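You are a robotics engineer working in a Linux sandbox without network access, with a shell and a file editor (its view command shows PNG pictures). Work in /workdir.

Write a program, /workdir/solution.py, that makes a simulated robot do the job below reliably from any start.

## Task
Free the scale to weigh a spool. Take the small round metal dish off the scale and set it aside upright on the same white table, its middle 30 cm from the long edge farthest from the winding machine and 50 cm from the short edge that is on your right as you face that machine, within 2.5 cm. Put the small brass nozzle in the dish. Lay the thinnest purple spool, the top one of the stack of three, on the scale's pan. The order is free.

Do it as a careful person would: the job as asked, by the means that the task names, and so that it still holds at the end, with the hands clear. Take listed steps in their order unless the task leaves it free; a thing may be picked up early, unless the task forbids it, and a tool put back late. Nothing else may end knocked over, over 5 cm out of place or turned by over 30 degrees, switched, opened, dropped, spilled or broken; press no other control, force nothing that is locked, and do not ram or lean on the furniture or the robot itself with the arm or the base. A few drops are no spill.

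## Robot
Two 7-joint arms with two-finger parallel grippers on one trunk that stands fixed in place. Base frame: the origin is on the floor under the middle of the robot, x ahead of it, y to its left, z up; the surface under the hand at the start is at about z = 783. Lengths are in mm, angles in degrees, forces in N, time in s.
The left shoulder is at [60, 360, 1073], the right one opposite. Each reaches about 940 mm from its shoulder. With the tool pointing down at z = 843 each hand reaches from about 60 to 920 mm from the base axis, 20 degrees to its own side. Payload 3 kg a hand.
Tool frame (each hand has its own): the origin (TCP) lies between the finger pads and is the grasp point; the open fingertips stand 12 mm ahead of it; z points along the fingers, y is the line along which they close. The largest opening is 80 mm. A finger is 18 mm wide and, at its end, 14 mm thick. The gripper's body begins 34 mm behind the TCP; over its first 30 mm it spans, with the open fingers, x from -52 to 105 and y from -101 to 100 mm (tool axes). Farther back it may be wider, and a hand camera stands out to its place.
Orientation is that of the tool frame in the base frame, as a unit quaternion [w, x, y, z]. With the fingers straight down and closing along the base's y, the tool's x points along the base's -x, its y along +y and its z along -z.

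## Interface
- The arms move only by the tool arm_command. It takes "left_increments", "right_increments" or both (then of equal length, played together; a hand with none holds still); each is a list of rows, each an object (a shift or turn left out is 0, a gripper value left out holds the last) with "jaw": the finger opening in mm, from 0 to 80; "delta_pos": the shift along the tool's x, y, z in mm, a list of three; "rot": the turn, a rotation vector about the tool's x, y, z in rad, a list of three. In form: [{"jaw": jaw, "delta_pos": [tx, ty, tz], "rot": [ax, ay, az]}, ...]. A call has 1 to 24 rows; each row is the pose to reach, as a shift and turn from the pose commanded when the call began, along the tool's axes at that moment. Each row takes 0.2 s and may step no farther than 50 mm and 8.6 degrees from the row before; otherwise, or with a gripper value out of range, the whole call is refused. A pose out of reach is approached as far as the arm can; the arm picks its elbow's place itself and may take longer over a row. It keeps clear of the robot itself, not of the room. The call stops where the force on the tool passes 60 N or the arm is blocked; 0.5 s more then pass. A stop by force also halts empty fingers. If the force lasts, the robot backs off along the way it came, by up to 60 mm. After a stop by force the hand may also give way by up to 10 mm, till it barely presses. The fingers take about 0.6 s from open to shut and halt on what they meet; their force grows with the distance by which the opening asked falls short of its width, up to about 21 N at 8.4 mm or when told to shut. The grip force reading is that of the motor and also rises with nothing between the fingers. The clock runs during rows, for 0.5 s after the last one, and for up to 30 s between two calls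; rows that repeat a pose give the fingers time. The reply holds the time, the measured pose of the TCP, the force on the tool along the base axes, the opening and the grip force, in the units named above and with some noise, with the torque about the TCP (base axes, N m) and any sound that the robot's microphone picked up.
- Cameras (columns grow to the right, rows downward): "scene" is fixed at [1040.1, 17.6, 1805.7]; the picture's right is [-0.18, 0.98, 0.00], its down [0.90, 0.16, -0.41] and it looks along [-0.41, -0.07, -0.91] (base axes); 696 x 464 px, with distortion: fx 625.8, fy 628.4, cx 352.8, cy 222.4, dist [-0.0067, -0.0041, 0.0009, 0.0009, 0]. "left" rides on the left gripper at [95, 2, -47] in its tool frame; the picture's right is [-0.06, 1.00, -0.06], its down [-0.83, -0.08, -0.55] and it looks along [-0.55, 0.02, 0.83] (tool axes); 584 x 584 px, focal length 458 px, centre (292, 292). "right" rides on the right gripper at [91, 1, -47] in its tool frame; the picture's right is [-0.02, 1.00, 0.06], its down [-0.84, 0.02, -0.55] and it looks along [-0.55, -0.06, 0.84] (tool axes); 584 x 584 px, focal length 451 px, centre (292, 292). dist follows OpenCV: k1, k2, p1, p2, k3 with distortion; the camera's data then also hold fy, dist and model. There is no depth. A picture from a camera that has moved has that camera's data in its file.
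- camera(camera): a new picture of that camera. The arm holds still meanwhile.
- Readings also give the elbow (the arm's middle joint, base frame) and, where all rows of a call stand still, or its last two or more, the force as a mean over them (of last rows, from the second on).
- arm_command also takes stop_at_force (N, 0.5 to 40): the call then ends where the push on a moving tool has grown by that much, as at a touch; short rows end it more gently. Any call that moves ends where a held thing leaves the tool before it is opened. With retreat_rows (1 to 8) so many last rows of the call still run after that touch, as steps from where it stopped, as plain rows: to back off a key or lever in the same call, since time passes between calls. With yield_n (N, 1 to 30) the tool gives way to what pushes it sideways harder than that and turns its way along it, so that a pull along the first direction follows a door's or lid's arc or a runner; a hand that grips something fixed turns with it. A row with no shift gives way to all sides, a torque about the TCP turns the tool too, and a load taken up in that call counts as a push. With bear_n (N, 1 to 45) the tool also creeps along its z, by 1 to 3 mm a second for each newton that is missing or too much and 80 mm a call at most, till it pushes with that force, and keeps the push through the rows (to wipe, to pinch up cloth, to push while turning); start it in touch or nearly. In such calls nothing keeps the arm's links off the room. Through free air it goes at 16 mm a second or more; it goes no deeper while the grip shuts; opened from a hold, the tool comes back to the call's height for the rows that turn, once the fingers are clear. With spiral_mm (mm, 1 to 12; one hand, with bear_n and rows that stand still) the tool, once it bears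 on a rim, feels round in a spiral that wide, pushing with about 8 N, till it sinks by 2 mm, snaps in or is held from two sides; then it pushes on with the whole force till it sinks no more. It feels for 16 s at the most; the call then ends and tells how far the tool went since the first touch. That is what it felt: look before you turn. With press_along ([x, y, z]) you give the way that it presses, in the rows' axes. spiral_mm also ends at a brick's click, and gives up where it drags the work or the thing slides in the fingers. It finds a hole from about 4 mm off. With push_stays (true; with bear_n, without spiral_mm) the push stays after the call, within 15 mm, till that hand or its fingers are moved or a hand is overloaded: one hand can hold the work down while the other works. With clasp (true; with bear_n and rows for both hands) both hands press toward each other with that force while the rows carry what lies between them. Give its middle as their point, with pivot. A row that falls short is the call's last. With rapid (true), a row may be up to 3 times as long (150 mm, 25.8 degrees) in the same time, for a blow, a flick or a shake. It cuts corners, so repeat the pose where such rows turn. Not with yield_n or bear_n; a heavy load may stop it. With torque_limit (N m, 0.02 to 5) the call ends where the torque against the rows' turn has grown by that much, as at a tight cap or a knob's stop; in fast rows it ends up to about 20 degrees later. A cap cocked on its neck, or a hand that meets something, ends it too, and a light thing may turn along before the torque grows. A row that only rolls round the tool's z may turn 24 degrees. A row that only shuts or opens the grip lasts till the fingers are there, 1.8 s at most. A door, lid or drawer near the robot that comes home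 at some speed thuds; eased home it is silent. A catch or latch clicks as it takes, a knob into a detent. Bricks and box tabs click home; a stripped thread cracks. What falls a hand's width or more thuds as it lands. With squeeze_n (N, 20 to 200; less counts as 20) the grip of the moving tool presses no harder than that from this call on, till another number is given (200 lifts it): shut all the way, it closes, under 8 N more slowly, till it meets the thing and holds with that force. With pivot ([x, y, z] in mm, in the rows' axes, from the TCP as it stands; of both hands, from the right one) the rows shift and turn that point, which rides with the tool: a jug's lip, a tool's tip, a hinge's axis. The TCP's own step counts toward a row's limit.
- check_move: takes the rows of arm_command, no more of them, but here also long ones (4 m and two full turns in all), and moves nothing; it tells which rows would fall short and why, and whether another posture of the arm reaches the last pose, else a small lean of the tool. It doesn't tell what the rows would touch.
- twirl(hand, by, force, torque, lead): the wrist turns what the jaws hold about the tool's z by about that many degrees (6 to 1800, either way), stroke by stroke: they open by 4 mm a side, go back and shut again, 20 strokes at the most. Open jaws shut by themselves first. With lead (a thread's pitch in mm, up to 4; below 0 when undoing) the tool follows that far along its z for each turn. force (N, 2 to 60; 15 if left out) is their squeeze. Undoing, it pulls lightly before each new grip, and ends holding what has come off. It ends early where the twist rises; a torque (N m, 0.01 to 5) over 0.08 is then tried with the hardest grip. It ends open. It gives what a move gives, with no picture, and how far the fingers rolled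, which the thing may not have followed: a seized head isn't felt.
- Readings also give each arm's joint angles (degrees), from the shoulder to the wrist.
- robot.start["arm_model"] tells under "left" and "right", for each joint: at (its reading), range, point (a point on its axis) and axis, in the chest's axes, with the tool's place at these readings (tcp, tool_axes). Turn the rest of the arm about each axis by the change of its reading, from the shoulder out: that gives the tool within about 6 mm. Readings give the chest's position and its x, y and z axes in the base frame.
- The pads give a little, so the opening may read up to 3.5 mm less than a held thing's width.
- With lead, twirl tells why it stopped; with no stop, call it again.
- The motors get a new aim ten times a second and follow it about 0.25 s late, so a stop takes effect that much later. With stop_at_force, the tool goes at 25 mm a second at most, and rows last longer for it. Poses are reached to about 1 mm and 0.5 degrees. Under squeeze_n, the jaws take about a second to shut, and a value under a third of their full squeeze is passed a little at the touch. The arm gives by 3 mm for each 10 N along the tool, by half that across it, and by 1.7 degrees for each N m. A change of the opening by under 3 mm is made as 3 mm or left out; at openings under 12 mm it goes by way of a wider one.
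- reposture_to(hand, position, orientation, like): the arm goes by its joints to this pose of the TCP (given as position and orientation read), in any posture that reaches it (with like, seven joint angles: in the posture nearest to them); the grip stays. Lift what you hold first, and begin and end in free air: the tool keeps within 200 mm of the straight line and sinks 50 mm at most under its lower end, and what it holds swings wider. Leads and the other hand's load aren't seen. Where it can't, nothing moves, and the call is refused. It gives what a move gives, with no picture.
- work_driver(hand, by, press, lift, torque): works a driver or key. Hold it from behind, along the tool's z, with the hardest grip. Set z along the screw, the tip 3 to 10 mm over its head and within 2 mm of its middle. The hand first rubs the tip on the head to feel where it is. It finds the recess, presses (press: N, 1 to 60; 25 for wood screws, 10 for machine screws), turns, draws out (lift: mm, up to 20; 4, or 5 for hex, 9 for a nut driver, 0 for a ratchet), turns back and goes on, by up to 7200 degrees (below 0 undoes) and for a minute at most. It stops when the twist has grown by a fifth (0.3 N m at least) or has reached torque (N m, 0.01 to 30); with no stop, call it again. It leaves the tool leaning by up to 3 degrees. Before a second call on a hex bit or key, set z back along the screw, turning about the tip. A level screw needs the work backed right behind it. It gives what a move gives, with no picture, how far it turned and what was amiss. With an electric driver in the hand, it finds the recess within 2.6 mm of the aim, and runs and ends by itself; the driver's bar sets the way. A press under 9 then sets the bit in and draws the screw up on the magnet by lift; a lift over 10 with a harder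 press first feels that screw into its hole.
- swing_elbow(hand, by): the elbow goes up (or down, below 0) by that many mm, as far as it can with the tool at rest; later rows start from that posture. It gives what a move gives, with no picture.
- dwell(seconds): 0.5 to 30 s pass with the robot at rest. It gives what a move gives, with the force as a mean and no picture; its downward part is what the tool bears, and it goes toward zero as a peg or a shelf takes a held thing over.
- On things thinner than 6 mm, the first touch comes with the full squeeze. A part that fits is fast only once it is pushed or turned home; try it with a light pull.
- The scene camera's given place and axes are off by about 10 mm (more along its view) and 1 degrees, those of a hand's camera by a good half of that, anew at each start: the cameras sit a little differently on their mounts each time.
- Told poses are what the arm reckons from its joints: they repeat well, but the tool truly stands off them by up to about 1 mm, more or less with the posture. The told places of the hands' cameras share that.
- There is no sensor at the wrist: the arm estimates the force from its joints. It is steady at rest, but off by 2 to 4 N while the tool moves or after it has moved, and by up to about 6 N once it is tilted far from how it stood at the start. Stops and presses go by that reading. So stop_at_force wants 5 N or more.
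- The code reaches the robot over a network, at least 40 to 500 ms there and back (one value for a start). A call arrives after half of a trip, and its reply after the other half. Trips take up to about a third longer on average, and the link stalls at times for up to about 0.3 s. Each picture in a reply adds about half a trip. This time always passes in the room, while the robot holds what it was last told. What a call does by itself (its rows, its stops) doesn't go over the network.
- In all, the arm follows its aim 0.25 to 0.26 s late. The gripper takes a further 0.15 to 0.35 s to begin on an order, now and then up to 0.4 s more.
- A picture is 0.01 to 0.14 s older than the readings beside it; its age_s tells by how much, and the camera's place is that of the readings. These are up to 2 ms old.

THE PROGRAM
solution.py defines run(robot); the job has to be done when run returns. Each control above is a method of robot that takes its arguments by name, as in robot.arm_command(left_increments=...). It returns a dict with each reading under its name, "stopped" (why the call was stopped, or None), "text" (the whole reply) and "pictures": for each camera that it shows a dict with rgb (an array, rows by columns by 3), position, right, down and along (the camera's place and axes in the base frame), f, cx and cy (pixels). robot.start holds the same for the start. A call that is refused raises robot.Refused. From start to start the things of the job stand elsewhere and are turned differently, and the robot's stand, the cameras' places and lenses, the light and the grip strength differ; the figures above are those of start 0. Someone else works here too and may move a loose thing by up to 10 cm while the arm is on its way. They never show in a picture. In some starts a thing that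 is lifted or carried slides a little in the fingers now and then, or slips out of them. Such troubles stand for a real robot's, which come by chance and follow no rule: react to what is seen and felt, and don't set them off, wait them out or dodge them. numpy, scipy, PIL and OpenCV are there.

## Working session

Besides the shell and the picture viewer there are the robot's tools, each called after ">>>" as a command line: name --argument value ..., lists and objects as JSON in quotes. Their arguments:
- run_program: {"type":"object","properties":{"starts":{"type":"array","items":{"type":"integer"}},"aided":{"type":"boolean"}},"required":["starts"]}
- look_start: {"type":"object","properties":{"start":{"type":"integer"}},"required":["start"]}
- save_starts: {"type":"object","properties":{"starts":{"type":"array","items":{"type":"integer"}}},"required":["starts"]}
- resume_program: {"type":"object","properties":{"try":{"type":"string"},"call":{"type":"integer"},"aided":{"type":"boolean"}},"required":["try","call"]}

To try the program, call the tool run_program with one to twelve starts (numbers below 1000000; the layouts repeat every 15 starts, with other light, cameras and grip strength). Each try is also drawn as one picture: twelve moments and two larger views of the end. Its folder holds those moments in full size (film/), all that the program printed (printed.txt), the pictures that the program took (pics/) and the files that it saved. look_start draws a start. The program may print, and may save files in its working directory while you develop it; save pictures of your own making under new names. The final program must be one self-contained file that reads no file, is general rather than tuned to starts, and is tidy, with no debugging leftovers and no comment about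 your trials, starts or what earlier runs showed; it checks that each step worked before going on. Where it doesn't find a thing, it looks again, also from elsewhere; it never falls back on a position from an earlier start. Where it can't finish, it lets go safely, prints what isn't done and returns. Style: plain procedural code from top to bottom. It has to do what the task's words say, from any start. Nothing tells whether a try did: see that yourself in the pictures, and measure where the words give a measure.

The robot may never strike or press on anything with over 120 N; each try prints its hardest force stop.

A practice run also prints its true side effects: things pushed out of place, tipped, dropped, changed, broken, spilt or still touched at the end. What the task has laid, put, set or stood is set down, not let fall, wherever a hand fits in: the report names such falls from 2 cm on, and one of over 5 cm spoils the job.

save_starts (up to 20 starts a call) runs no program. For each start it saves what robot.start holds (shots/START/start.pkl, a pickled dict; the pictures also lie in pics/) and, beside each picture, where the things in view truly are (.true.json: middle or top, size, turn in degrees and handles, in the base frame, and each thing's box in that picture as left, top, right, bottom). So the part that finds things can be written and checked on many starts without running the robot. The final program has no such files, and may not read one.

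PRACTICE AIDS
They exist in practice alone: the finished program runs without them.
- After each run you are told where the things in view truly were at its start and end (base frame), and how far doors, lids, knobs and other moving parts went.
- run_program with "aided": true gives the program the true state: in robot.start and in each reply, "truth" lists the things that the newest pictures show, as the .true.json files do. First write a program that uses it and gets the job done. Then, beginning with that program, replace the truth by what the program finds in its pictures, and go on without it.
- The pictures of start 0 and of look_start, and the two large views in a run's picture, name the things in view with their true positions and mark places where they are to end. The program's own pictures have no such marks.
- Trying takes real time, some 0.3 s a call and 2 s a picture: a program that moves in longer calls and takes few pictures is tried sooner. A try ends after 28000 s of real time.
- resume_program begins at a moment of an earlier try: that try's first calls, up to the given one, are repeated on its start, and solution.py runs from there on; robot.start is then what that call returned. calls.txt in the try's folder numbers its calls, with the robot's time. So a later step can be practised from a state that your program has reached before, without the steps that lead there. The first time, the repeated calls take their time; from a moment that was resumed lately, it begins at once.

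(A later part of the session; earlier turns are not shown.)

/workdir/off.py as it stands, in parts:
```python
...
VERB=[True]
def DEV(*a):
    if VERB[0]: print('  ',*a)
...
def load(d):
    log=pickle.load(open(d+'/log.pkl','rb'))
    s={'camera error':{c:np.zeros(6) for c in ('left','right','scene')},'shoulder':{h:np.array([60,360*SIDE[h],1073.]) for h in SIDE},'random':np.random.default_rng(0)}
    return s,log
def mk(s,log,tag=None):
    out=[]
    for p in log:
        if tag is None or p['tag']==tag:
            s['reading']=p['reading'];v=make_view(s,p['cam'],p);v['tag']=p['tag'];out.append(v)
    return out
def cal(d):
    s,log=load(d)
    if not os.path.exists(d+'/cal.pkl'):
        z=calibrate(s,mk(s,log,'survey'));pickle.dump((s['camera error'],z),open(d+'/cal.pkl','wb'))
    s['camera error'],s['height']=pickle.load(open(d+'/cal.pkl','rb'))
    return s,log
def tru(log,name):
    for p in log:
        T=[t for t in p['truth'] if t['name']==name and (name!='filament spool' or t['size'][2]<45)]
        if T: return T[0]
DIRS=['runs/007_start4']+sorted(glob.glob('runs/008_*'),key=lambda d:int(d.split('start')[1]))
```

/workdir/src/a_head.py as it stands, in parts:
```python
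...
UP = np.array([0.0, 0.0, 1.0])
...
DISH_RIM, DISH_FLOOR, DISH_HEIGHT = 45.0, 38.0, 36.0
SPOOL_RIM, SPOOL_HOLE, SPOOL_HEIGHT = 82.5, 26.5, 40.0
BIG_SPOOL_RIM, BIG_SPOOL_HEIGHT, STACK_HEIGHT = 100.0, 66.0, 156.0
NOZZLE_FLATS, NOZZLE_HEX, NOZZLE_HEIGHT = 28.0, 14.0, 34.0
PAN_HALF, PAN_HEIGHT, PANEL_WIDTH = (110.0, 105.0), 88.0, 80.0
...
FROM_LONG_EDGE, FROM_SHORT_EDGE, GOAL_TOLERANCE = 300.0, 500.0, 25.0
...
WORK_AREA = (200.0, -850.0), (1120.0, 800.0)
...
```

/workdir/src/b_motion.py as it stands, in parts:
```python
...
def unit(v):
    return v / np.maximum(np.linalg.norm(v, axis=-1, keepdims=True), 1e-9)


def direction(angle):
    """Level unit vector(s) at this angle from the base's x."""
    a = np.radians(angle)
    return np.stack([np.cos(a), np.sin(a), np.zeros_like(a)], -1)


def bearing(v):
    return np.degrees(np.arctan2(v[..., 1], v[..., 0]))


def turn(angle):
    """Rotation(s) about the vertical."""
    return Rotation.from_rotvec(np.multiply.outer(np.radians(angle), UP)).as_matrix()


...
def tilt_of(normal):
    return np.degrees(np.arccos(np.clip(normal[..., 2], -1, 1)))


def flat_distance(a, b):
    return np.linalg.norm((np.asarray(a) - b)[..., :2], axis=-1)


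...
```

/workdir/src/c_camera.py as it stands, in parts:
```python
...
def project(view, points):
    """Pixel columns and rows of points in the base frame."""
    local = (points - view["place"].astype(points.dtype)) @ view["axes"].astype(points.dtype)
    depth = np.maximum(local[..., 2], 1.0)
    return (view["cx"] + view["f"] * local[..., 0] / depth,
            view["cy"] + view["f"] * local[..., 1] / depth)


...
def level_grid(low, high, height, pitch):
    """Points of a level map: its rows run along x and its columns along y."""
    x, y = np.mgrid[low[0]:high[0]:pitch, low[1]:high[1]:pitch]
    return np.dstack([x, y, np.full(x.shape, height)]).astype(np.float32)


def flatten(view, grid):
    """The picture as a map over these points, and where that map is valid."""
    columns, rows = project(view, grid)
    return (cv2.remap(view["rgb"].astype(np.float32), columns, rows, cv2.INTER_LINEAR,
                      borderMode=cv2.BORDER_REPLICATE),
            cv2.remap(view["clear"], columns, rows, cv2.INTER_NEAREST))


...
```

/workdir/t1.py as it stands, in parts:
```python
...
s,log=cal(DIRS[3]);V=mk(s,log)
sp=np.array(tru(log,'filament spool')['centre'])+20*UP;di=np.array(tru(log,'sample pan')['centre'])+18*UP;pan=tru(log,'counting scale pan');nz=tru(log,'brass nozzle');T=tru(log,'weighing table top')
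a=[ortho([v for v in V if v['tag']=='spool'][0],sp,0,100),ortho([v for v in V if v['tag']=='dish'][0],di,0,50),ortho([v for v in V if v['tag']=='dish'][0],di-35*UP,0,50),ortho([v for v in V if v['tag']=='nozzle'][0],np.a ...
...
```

View /workdir/pics/a.png

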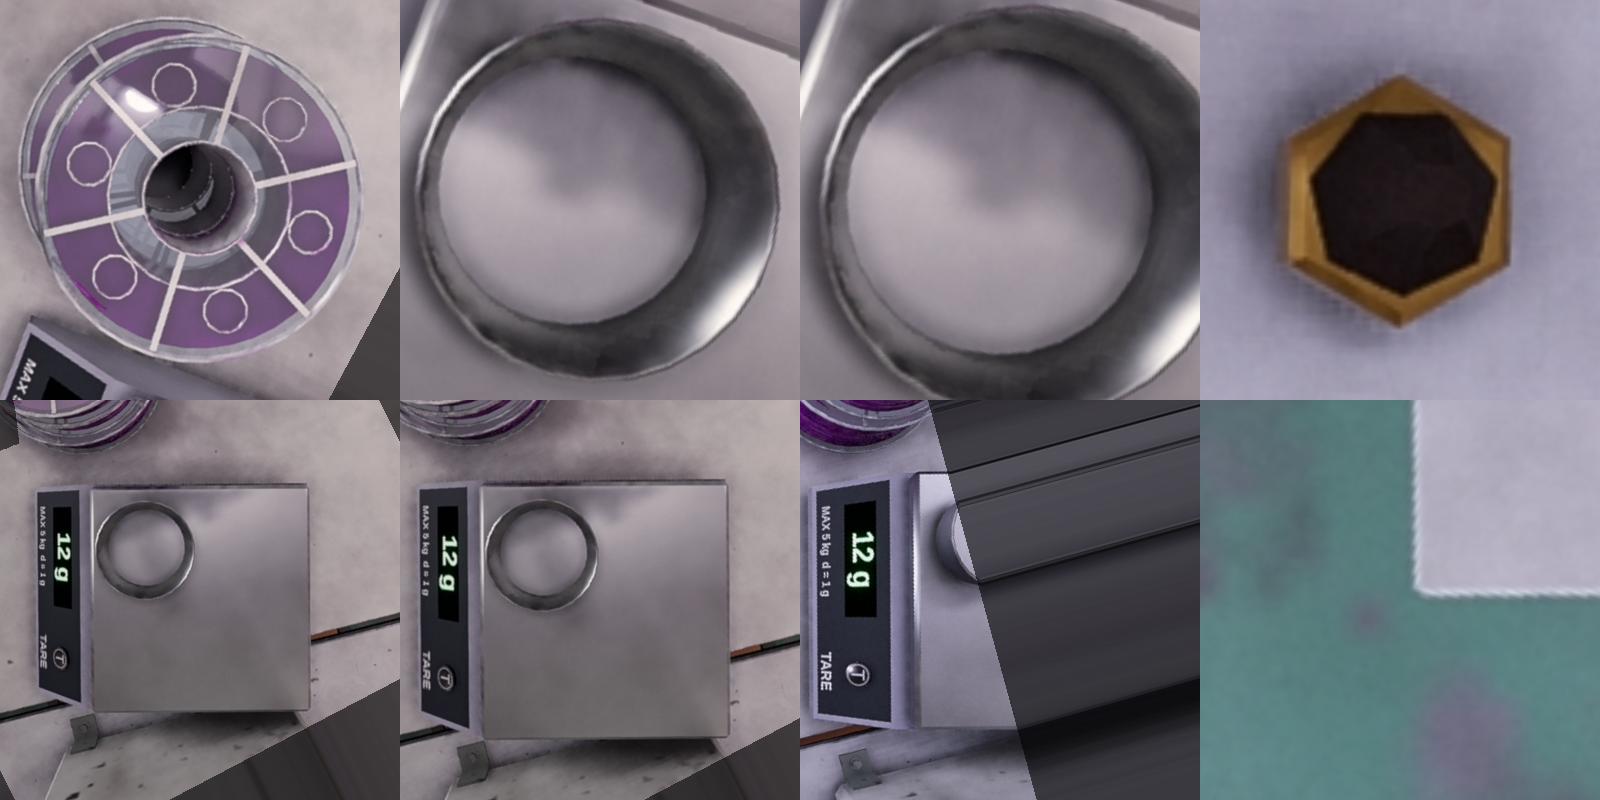

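```bash
cd /workdir && sed -i 's/^PAN_HALF, PAN_HEIGHT, PANEL_WIDTH = .*/PAN_HALF, PAN_HEIGHT = (113.0, 108.0), 88.0/' src/a_head.py && cat > src/d_see.py <<'E'


# ---------------------------------------------------------------- fitting shapes to pictures

def circle(radius, height, count):
    """Part of a wire model: rows of a point and the edge's direction there."""
    angles = np.arange(count) * 360 / count + radius
    return np.hstack([radius * direction(angles) + height * UP, direction(angles + 90)])


def outline(corners, spacing):
    """A closed polygon as part of a wire model."""
    corners, rows = np.array(corners, float), []
    for a, b in zip(corners, np.roll(corners, -1, 0)):
        count = int(np.linalg.norm(b - a) / spacing) + 1
        rows += [[*(a + (b - a) * (k + 0.5) / count), *unit(b - a)] for k in range(count)]
    return np.array(rows)


# Each wire model has its origin in the middle of the thing's top.
WIRES = {
    "dish": np.vstack([circle(DISH_RIM, 0, 48), circle(DISH_FLOOR, 1 - DISH_HEIGHT, 36)]),
    "spool": np.vstack([circle(SPOOL_RIM - 0.5, -1, 36), circle(45.5, 0, 30),
                        circle(SPOOL_HOLE + 1, 0, 24)]),
    "big spool": np.vstack([circle(BIG_SPOOL_RIM - 1, -1, 36), circle(45.5, 0, 24),
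                            circle(SPOOL_HOLE + 1, 0, 18)]),
    "scale": np.vstack([
        outline([(x * PAN_HALF[0], y * PAN_HALF[1], -1)
                 for x, y in ((1, 1), (-1, 1), (-1, -1), (1, -1))], 14),
        outline([(110, -124, -21), (-110, -124, -21), (-110, -182, -57), (110, -182, -57)], 14)]),
}
EDGE_BINS = 12


def edge_gaps(view):
    """For each direction, every pixel's distance from an edge running that way, in 1/4 pixels."""
    if "gaps" not in view:
        grey = cv2.GaussianBlur(np.log(view["rgb"] @ np.float32([0.2, 0.6, 0.2]) + 25), (0, 0), 1.0)
        dx, dy = (1000 * cv2.Sobel(grey, cv2.CV_32F, k, 1 - k) for k in (1, 0))
        strong = max(5 * np.percentile(np.hypot(dx, dy), 40), 110)
        edges = cv2.Canny(dx.astype(np.int16), dy.astype(np.int16), 0.6 * strong, strong,
                          L2gradient=True) > 0
        way = np.arctan2(dx, -dy) * EDGE_BINS / np.pi
        layers = []
        for k in range(EDGE_BINS):
            these = edges & ((way - k + 1.1) % EDGE_BINS < 2.2)
            gap = cv2.distanceTransform(np.uint8(~these), cv2.DIST_L2, 3)
            layers.append(np.minimum(4 * gap, 255).astype(np.uint8))
        view["gaps"] = np.array(layers)
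    return view["gaps"]


def wire_fit(views, wire, centres, frames, slack):
    """For each pose, the share of the wire in view that runs within `slack` mm of an edge."""
    wire, shares = wire.astype(np.float32), []
    for first in range(0, len(centres), 4000):
        centre = centres[first:first + 4000].astype(np.float32)
        frame = frames[first:first + 4000].astype(np.float32).transpose(0, 2, 1)
        points = centre[:, None] + wire[:, :3] @ frame
        ahead = points + wire[:, 3:] @ frame
        hits, seen = 0.0, 0.0
        for view in views:
            (u, v), (u2, v2) = project(view, points), project(view, ahead)
            way = np.rint(np.arctan2(v2 - v, u2 - u) * (EDGE_BINS / np.pi)).astype(int) % EDGE_BINS
            row = np.clip(v + 0.5, 0, view["clear"].shape[0] - 1).astype(int)
            column = np.clip(u + 0.5, 0, view["clear"].shape[1] - 1).astype(int)
            pixels = slack * view["f"] / np.linalg.norm(centre - view["place"], axis=1)[:, None]
            off = edge_gaps(view)[way, row, column] / np.float32(4 * np.maximum(pixels, 2))
            clear = view["clear"][row, column]
            hits = hits + (clear * np.maximum(1 - off ** 2, 0)).sum(1)
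            seen = seen + clear.sum(1)
        shares.append(hits / (seen + 0.15 * len(wire)))
    return np.concatenate(shares)


def refine(s, score, centres, frames, spread, rounds, tries):
    """Improve each pose by ever smaller random changes, dropping the worst, and return the best.

    `spread` is the first size of the changes: level shift, height, tilt, turn and scale.
    """
    aside, height, tilt, yaw, size = spread
    for scale in np.geomspace(1, 0.06, rounds):
        noise = s["random"].normal(size=(len(centres), tries, 7)) * scale
        noise[:, 0] = 0
        noise = noise.reshape(-1, 7) * [aside, aside, height, tilt, tilt, yaw, size]
        centres = np.repeat(centres, tries, 0) + noise[:, :3]
        change = Rotation.from_rotvec(noise[:, 3:6], degrees=True).as_matrix()
        frames = change @ np.repeat(frames, tries, 0) * (1 + noise[:, 6, None, None])
        sizes = np.linalg.norm(frames[:, 0], axis=1)
        fits = score(centres, frames, scale) - 8 * (sizes - 1) ** 2
        best = fits.reshape(-1, tries).argmax(1) + np.arange(0, len(fits), tries)
        best = best[np.argsort(-fits[best])][:max(3, int(0.85 * len(best)))]
        centres, frames, sizes, fits = centres[best], frames[best], sizes[best], fits[best]
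    return {"centre": centres[0], "axes": frames[0] / sizes[0], "size": sizes[0], "fit": fits[0]}


def fit_wire(s, views, name, centres, frames, spread):
    """The pose of a wire model that fits the views best, searched for from all the given poses."""
    wire = WIRES[name]
    frames = np.broadcast_to(frames, (len(centres), 3, 3))
    best = np.argsort(-wire_fit(views, wire[::2], centres, frames, 6))[:30 + len(centres) // 2000]
    return refine(s, lambda c, f, scale: wire_fit(views, wire, c, f, max(5 * scale ** 0.6, 2)),
                  centres[best], frames[best], spread, 24, 40)


def around(centre, reach, pitch, heights):
    """Places in a square about a centre, at each of these heights."""
    centre = np.asarray(centre, float)[:2]
    return np.vstack([level_grid(centre - reach, centre + reach + 1, z, pitch).reshape(-1, 3)
                      for z in heights]).astype(float)


def balanced(s, view, rgb):
    """Colours as parts of the table's white, as that camera sees it."""
    return rgb / s["white"][view["camera"]]


def brass_pixels(colour):
    red, green, blue = np.moveaxis(colour + 0.02, -1, 0)
    return (blue < 0.62 * red) & (green > 0.58 * red) & (green < red) & (green > 1.2 * blue) & (red > 0.15)


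def nozzle_parts():
    """Corners of the nozzle's brass hexagon and of its dark cone, about the hexagon's middle."""
    corner, half = NOZZLE_FLATS / np.sqrt(3), NOZZLE_HEX / 2
    six, ten = direction(np.arange(6) * 60.0), direction(np.arange(10) * 36.0)
    return (np.vstack([corner * six - half * UP, corner * six + (half - 1) * UP]),
            np.vstack([11.3 * ten + half * UP, 3.5 * ten + (NOZZLE_HEIGHT - half) * UP]))


def fit_nozzle(s, views, near):
    """The nozzle's pose near a place, standing or lying, by drawing it over the pictures."""
    parts, crops = nozzle_parts(), []
    for view in views:
        half = int(50 * view["f"] / np.linalg.norm(near - view["place"]))
        corner = np.maximum(np.array(project(view, near)).astype(int) - half, 0)
        box = np.s_[corner[1]:corner[1] + 2 * half, corner[0]:corner[0] + 2 * half]
        colour = balanced(s, view, cv2.GaussianBlur(view["rgb"], (0, 0), 0.8))[box]
        brass = brass_pixels(colour)
        dark = (colour.max(-1) < 0.4) & ~brass
        gains = [np.where(brass, 1, np.where(dark, 0.2, -1)), np.where(dark, 1, np.where(brass, -0.3, -1))]
        if brass.any():
            crops.append((view, corner, [np.float32(g * view["clear"][box]) for g in gains],
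                          780 * (half / 50) ** 2))

    def agreement(centre, frame):
        total = 0.0
        for view, corner, gains, area in crops:
            drawing = np.zeros(gains[0].shape, np.uint8)
            for k in (0, 1) if frame[:, 2] @ (view["place"] - centre) > 0 else (1, 0):
                pixels = np.column_stack(project(view, centre + parts[k] @ frame.T)) - corner
                cv2.fillConvexPoly(drawing, cv2.convexHull(np.int32(16 * pixels)), k + 1, shift=4)
            total += (gains[0][drawing == 1].sum() + gains[1][drawing == 2].sum()) / area
        return total / len(views)

    def score(centres, frames, _):
        return np.array([agreement(c, f) for c, f in zip(centres, frames)])

    found = []
    for tilt, height, yaws in ((0, NOZZLE_HEX / 2, range(0, 60, 15)),
                               (90, NOZZLE_FLATS / 2, range(0, 360, 45)),
                               (117, NOZZLE_FLATS / 2 + 1, range(0, 360, 45))):
        frames = turn(np.array(yaws)) @ Rotation.from_euler("x", tilt, degrees=True).as_matrix()
        centres = np.tile([*near[:2], s["table"]["corner"][2] + height], (len(frames), 1))
        found.append(refine(s, score, centres, frames, (4, 0, 0, 15, 0.01), 18, 12))
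    return max(found, key=lambda nozzle: nozzle["fit"])


def brass_spots(s, views):
    """Places on the table where the views show something brass-coloured, the likeliest first."""
    grid = table_grid(s, NOZZLE_HEX / 2, 2)
    votes, seen = 0.0, 0.0
    for view in views:
        rgb, valid = flatten(view, grid)
        votes, seen = votes + valid * brass_pixels(balanced(s, view, rgb)), seen + valid
    votes = cv2.GaussianBlur(votes / (seen + 0.5), (0, 0), 6, borderType=cv2.BORDER_CONSTANT)
    spots = []
    while votes.max() > 0.015 and len(spots) < 3:
        spots.append(grid.reshape(-1, 3)[votes.argmax()].astype(float))
        votes[flat_distance(grid, spots[-1]) < 45] = 0
    return spots


# ---------------------------------------------------------------- the table and the scale

def mosaic(s, views, grid, measure):
    """A measure of colour, averaged over the views at each grid point; NaN where none sees it."""
    total, seen = 0.0, 0.0
    for view in views:
        rgb, valid = flatten(view, grid)
        total, seen = total + valid * measure(balanced(s, view, rgb)), seen + valid
    return np.where(seen > 0, total / np.maximum(seen, 1), np.nan)


def find_table(s, views, height):
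    """The table's near right corner, its axes (toward the machine, and leftward) and its depth."""
    pitch = 1.5
    grid = level_grid(*WORK_AREA, height, pitch)
    white = mosaic(s, views, grid, lambda colour: np.clip((colour.min(-1) - 0.45) / 0.3, 0, 1))
    slope = np.nan_to_num(np.dstack(np.gradient(white)))
    steep = np.linalg.norm(slope, axis=-1) > 0.08
    points, slope = grid[steep][:, :2], slope[steep]
    offsets = np.arange(-1400.0, 1400.0)

    def edge(angle, beyond=-np.inf):
        """Length and offset of the longest straight edge with white toward `angle`."""
        inward = direction(angle)[:2]
        steps = np.histogram(points @ inward, np.append(offsets, 1400) - 0.5,
                             weights=slope @ inward * pitch)[0]
        steps = np.convolve(steps, [0.5, 0.9, 1, 0.9, 0.5], "same") * (-offsets > beyond)
        return steps.max(), offsets[steps.argmax()]

    yaw = max(np.arange(-30, 30, 0.1), key=lambda a: edge(a)[0] + edge(a + 90)[0])
    (near_length, near), (right_length, right) = edge(yaw), edge(yaw + 90)
    far_length, far = edge(yaw + 180, near + FROM_LONG_EDGE)
    DEV("table", round(yaw, 1), np.round([near_length, right_length, far_length]), -far - near)
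    if near_length < 300 or right_length < 200 or far_length < 150:
        return None
    axes = turn(yaw)
    return {"corner": axes @ [near, right, height], "axes": axes, "yaw": yaw, "depth": -far - near}


def table_grid(s, above, pitch):
    """Points all over the table's top, at this height above it."""
    table = s["table"]
    length = WORK_AREA[1][1] - table["corner"][1]
    grid = level_grid((8, 8), (table["depth"] - 8, min(length, 1200)), above, pitch)
    return np.float32(grid @ table["axes"].T + table["corner"])


def find_scale(s, views):
    """The middle of the scale's pan, searched for all round its dark front panel."""
    grid = table_grid(s, PAN_HEIGHT - 40, 4)
    dark = np.nan_to_num(mosaic(s, views, grid, lambda colour: colour.max(-1) < 0.4))
    dark = cv2.GaussianBlur(dark, (0, 0), 10, borderType=cv2.BORDER_CONSTANT)
    panel = grid.reshape(-1, 3)[dark.argmax()] + 40 * UP
    offsets = level_grid((-70, 115), (71, 191), 0, 7).reshape(-1, 3)
    frames = turn(np.arange(0, 360, 3.0))
    centres = panel + offsets @ frames.transpose(0, 2, 1)
    return fit_wire(s, views, "scale", centres.reshape(-1, 3), np.repeat(frames, len(offsets), 0),
                    (3, 3, 0, 1.2, 0.01))
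E
cat > t2.py <<'E'
from off import *
for d in DIRS:
    s,log=cal(d);V=mk(s,log);sv=[v for v in V if v['tag']=='survey']
    s['white']={}
    for c in s['camera error']:
        px=np.vstack([v['rgb'][::4,::4].reshape(-1,3) for v in sv if v['camera']==c]);lo=px.min(1);s['white'][c]=np.median(px[lo>np.percentile(lo,50)],0).astype(np.float32)
    top=[v for v in sv if v['camera']!='scene' and v['axes'][2,2]<-0.96]
    t0=time.time();VERB[0]=True
    s['table']=tb=find_table(s,top,s['height']);T=tru(log,'weighing table top')
    g=tb['corner']+tb['axes']@[300,500,0];gt=np.array(T['top'])+turn(T['yaw'])@[145,-5,0]
    def rep(n,f,c):print('   ',n,f['centre']-c,'tilt %.1f size %.3f fit %.2f'%(tilt_of(f['axes'][:,2]),f['size'],f['fit']),'%.1fs'%(time.time()-t0),end=' |')
    print(d,len(top),'goal',g-gt,end='')
    f=find_scale(s,top);rep('scale',f,tru(log,'counting scale pan')['top']);print(round(bearing(f['axes'][:,0])-tru(log,'counting scale pan')['yaw'],1))
    for n,tn,h,up in (('dish','sample pan',124,18),('spool','filament spool',156,20)):
        c=np.array(tru(log,tn)['centre'])+up*UP
        f=fit_wire(s,top,n,table_grid(s,h,6).reshape(-1,3),np.eye(3),(3,3,0,0,.01));rep(n,f,c)
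        f=fit_wire(s,[v for v in V if v['tag']==n],n,around(f['centre'],110,5,[f['centre'][2]]),np.eye(3),(2.5,3,2,0,.01));rep('',f,c);print()
    sp=brass_spots(s,top);nz=tru(log,'brass nozzle');c=np.array(nz['centre'])-10*UP
    f=fit_nozzle(s,[v for v in V if v['tag']=='nozzle'],sp[0]);rep('noz',f,c);print(round((bearing(f['axes'][:,0])-nz['yaw']+30)%60-30,1),[x-c for x in sp])
E
python3 t2.py
```

```text
   table -5.6 [1062.  467.  735.] 609.0
runs/007_start4 8 goal [3.1 0.8 1.5]    scale [0.2 1.2 3.3] tilt 0.0 size 1.010 fit 0.76 3.4s |0.4
    dish [0.3 1.2 2.9] tilt 0.0 size 0.996 fit 0.81 4.0s |     [0.7 1.3 2.8] tilt 0.4 size 1.002 fit 0.89 4.2s |
    spool [1.  0.4 2.2] tilt 0.0 size 0.998 fit 0.81 4.9s |     [0.3 1.2 2.9] tilt 2.0 size 0.990 fit 0.88 5.1s |
    noz [0.2 1.2 1.5] tilt 0.0 size 0.981 fit 0.82 5.5s |0.2 [array([-2. ,  4.9,  1.5])]
   table 1.7 [982. 476. 678.] 610.0
runs/008_start0 8 goal [-1.2 -0.1  0.8]    scale [-0.4  1.2  1.5] tilt 0.0 size 1.010 fit 0.74 3.0s |-0.2
    dish [0.9 2.4 1.6] tilt 0.0 size 0.990 fit 0.79 3.5s |     [1.2 2.2 1.4] tilt 0.4 size 0.994 fit 0.89 3.8s |
    spool [-0.   2.   1.5] tilt 0.0 size 0.977 fit 0.82 4.3s |     [0.7 2.6 0.2] tilt 1.6 size 1.001 fit 0.86 4.6s |
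    noz [-0.2  0.4  0.8] tilt 0.0 size 0.964 fit 0.65 5.0s |1.4 [array([-1.9, -0.4,  0.8])]
   table -0.5 [1068.  506.  761.] 609.0
runs/008_start1 8 goal [ 1.4  0.2 -0.4]    scale [-1.5  0.7  0. ] tilt 0.0 size 1.010 fit 0.73 3.0s |0.3
    dish [ 0.5 -1.2  0.1] tilt 0.0 size 1.003 fit 0.76 3.6s |     [0.4 0.8 0.5] tilt 1.6 size 0.998 fit 0.87 3.8s |
    spool [-0.   0.8 -2. ] tilt 0.0 size 1.003 fit 0.79 4.4s |     [ 0.5  0.3 -0.8] tilt 2.6 size 1.000 fit 0.83 4.6s |
    noz [ 0.3  0.7 -0.4] tilt 0.0 size 0.981 fit 0.83 5.0s |1.7 [array([-1. , -2.1, -0.4])]
   table -6.8 [1076.  439.  808.] 609.0
runs/008_start2 8 goal [ 0.5  0.7 -1. ]    scale [-1.6  1.5 -0.3] tilt 0.0 size 1.007 fit 0.78 3.3s |0.5
    dish [0.5 0.4 0.4] tilt 0.0 size 0.987 fit 0.78 3.8s |     [-0.2 -0.4  1.2] tilt 0.9 size 0.991 fit 0.89 4.1s |
    spool [-0.2  0.5  0. ] tilt 0.0 size 0.982 fit 0.81 4.7s |     [-0.8  0.1 -2. ] tilt 1.3 size 0.992 fit 0.87 4.9s |
    noz [-0.3  0.2 -1. ] tilt 0.0 size 0.966 fit 0.78 5.3s |-2.5 [array([-4. ,  1.6, -1. ])]
   table -1.2 [945. 375. 814.] 609.0
runs/008_start3 8 goal [-0.  -0.6 -0.4]    scale [-0.3  0.4  0.3] tilt 0.0 size 1.012 fit 0.76 3.2s |0.7
    dish [ 2.1 -0.9  0.3] tilt 0.0 size 0.987 fit 0.78 3.8s |     [ 0.8 -0.2 -3.7] tilt 0.8 size 1.011 fit 0.85 4.0s |
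    spool [ 0.9 -0.6 -1.3] tilt 0.0 size 1.018 fit 0.83 4.5s |     [ 1.8  0.4 -0.4] tilt 2.8 size 1.000 fit 0.87 4.8s |
    noz [-0.1 -1.3 -0.4] tilt 0.0 size 0.975 fit 0.77 5.2s |5.3 [array([-2.7, -2.3, -0.4])]
   table 5.4 [916. 517. 745.] 609.0
runs/008_start5 8 goal [-0.1 -0.1 -1.1]    scale [ 0.6  0.8 -3.3] tilt 0.0 size 1.003 fit 0.76 3.1s |0.1
    dish [-0.8  1.2 -1.4] tilt 0.0 size 0.989 fit 0.78 3.7s |     [-1.3  0.2 -0.9] tilt 0.9 size 0.995 fit 0.88 3.9s |
    spool [ 0.1 -0.2 -1.4] tilt 0.0 size 0.983 fit 0.81 4.5s |     [-0.2 -0.5 -1. ] tilt 3.8 size 0.995 fit 0.87 4.8s |
    noz [ 0.8 -0.2 -1.1] tilt 0.0 size 0.976 fit 0.76 5.2s |-0.2 [array([-2.9,  0.5, -1.1])]
   table -0.7 [993. 493. 678.] 608.0
runs/008_start6 8 goal [1.3 0.2 0.1]    scale [-1.4  1.1  0.2] tilt 0.0 size 1.013 fit 0.78 3.2s |0.2
    dish [-0.8  0.4  0.9] tilt 0.0 size 0.981 fit 0.78 3.7s |     [-0.8  0.3  0.6] tilt 1.0 size 0.990 fit 0.91 4.0s |
    spool [-0.6  0.3  1.5] tilt 0.0 size 1.000 fit 0.79 4.6s |     [-0.5  1.5  0.9] tilt 1.6 size 1.000 fit 0.82 4.8s |
    noz [-0.8  0.5  0.1] tilt 0.0 size 0.963 fit 0.77 5.2s |-3.0 [array([-3.7,  0. ,  0.1])]
   table 0.4 [996. 530. 791.] 609.0
runs/008_start7 8 goal [ 0.6 -0.5 -0.3]    scale [-1.9 -0.2 -0.2] tilt 0.0 size 1.015 fit 0.75 3.2s |0.1
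    dish [-0.4 -0.1  0.5] tilt 0.0 size 0.983 fit 0.82 3.7s |     [-0.5 -0.3  3.2] tilt 0.2 size 0.985 fit 0.87 4.0s |
    spool [-1.5  0.6  0.2] tilt 0.0 size 0.981 fit 0.78 4.6s |     [-1.5  0.  -0. ] tilt 1.0 size 0.983 fit 0.85 4.8s |
    noz [-0.3 -1.4 -0.3] tilt 0.0 size 0.986 fit 0.77 5.2s |0.9 [array([-3.5,  1. , -0.3])]
   table 5.0 [928. 477. 960.] 609.0
runs/008_start8 8 goal [ 1.1 -0.6 -0.6]    scale [ 0.4  1.7 -1.8] tilt 0.0 size 1.012 fit 0.78 3.3s |0.5
    dish [ 0.  -0.1  0.7] tilt 0.0 size 0.995 fit 0.84 3.9s |     [ 0.3 -0.1  0.9] tilt 0.8 size 1.001 fit 0.89 4.1s |
    spool [-0.3 -0.5 -4. ] tilt 0.0 size 1.005 fit 0.81 4.7s |     [ 0.3 -0.9 -1.6] tilt 1.4 size 1.001 fit 0.84 5.0s |
    noz [ 0.7 -0.4 -0.6] tilt 0.0 size 0.967 fit 0.84 5.4s |0.9 [array([-0. , -1.8, -0.6])]
   table -3.5 [992. 452. 814.] 609.0
runs/008_start9 8 goal [-0.4 -0.5  1.1]    scale [-1.7 -0.2  1.2] tilt 0.0 size 1.002 fit 0.79 3.3s |0.6
    dish [-0.1 -0.5  2.9] tilt 0.0 size 0.989 fit 0.84 3.8s |     [-0.3  0.1  0.7] tilt 0.6 size 1.001 fit 0.88 4.1s |
    spool [ 1.3 -1.   1. ] tilt 0.0 size 0.983 fit 0.80 4.7s |     [ 1.  -1.2 -0.1] tilt 1.0 size 1.007 fit 0.86 4.9s |
    noz [ 0.1 -0.6  1.1] tilt 0.0 size 0.971 fit 0.76 5.4s |0.5 [array([-2.3, -0.5,  1.1])]
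   table -3.6 [1030.  431.  946.] 610.0
runs/008_start10 8 goal [ 1.3 -0.7 -0.7]    scale [-0.7  1.8  2. ] tilt 0.0 size 1.008 fit 0.78 3.2s |0.1
    dish [ 1.4  0.1 -1.7] tilt 0.0 size 1.005 fit 0.78 3.7s |     [ 1.4  3.1 -2.7] tilt 1.1 size 1.008 fit 0.90 4.0s |
    spool [ 0.7 -0.1 -1.3] tilt 0.0 size 1.012 fit 0.82 4.6s |     [ 1.   0.4 -1. ] tilt 1.9 size 0.994 fit 0.87 4.8s |
    noz [ 0.7 -0.1  0.3] tilt 0.0 size 0.981 fit 0.68 5.2s |2.3 [array([-3.7, -1.1,  0.3])]
   table -5.5 [1096.  406.  828.] 609.0
runs/008_start11 8 goal [-0.8 -0.1  0.7]    scale [-1.   1.4  0.1] tilt 0.0 size 1.013 fit 0.76 3.2s |0.3
    dish [-0.6 -0.7  1.9] tilt 0.0 size 0.984 fit 0.78 3.7s |     [-0.5 -0.8  2.3] tilt 4.9 size 0.990 fit 0.89 3.9s |
    spool [ 1.6 -0.9  1.3] tilt 0.0 size 1.013 fit 0.81 4.5s |     [ 1.8 -1.5 -1.1] tilt 1.9 size 1.010 fit 0.89 4.8s |
    noz [-0.  -0.4  0.7] tilt 0.0 size 0.978 fit 0.73 5.2s |0.4 [array([-0.3,  2.9,  0.7])]
   table 0.2 [1012.  474.  675.] 610.0
runs/008_start12 8 goal [ 0.5 -0.7  0.1]    scale [-0.4 -0.1  0.8] tilt 0.0 size 1.014 fit 0.74 3.1s |0.5
    dish [1.3 0.2 2.3] tilt 0.0 size 0.993 fit 0.81 3.7s |     [0.1 1.4 1.1] tilt 1.9 size 0.994 fit 0.87 3.9s |
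    spool [-0.4  0.4 -0. ] tilt 0.0 size 0.981 fit 0.83 4.5s |     [-0.   0.6 -0.5] tilt 0.7 size 0.995 fit 0.88 4.7s |
    noz [-0.2 -0.4  0.1] tilt 0.0 size 0.969 fit 0.76 5.1s |0.0 [array([-0.1,  0.9,  0.1])]
```

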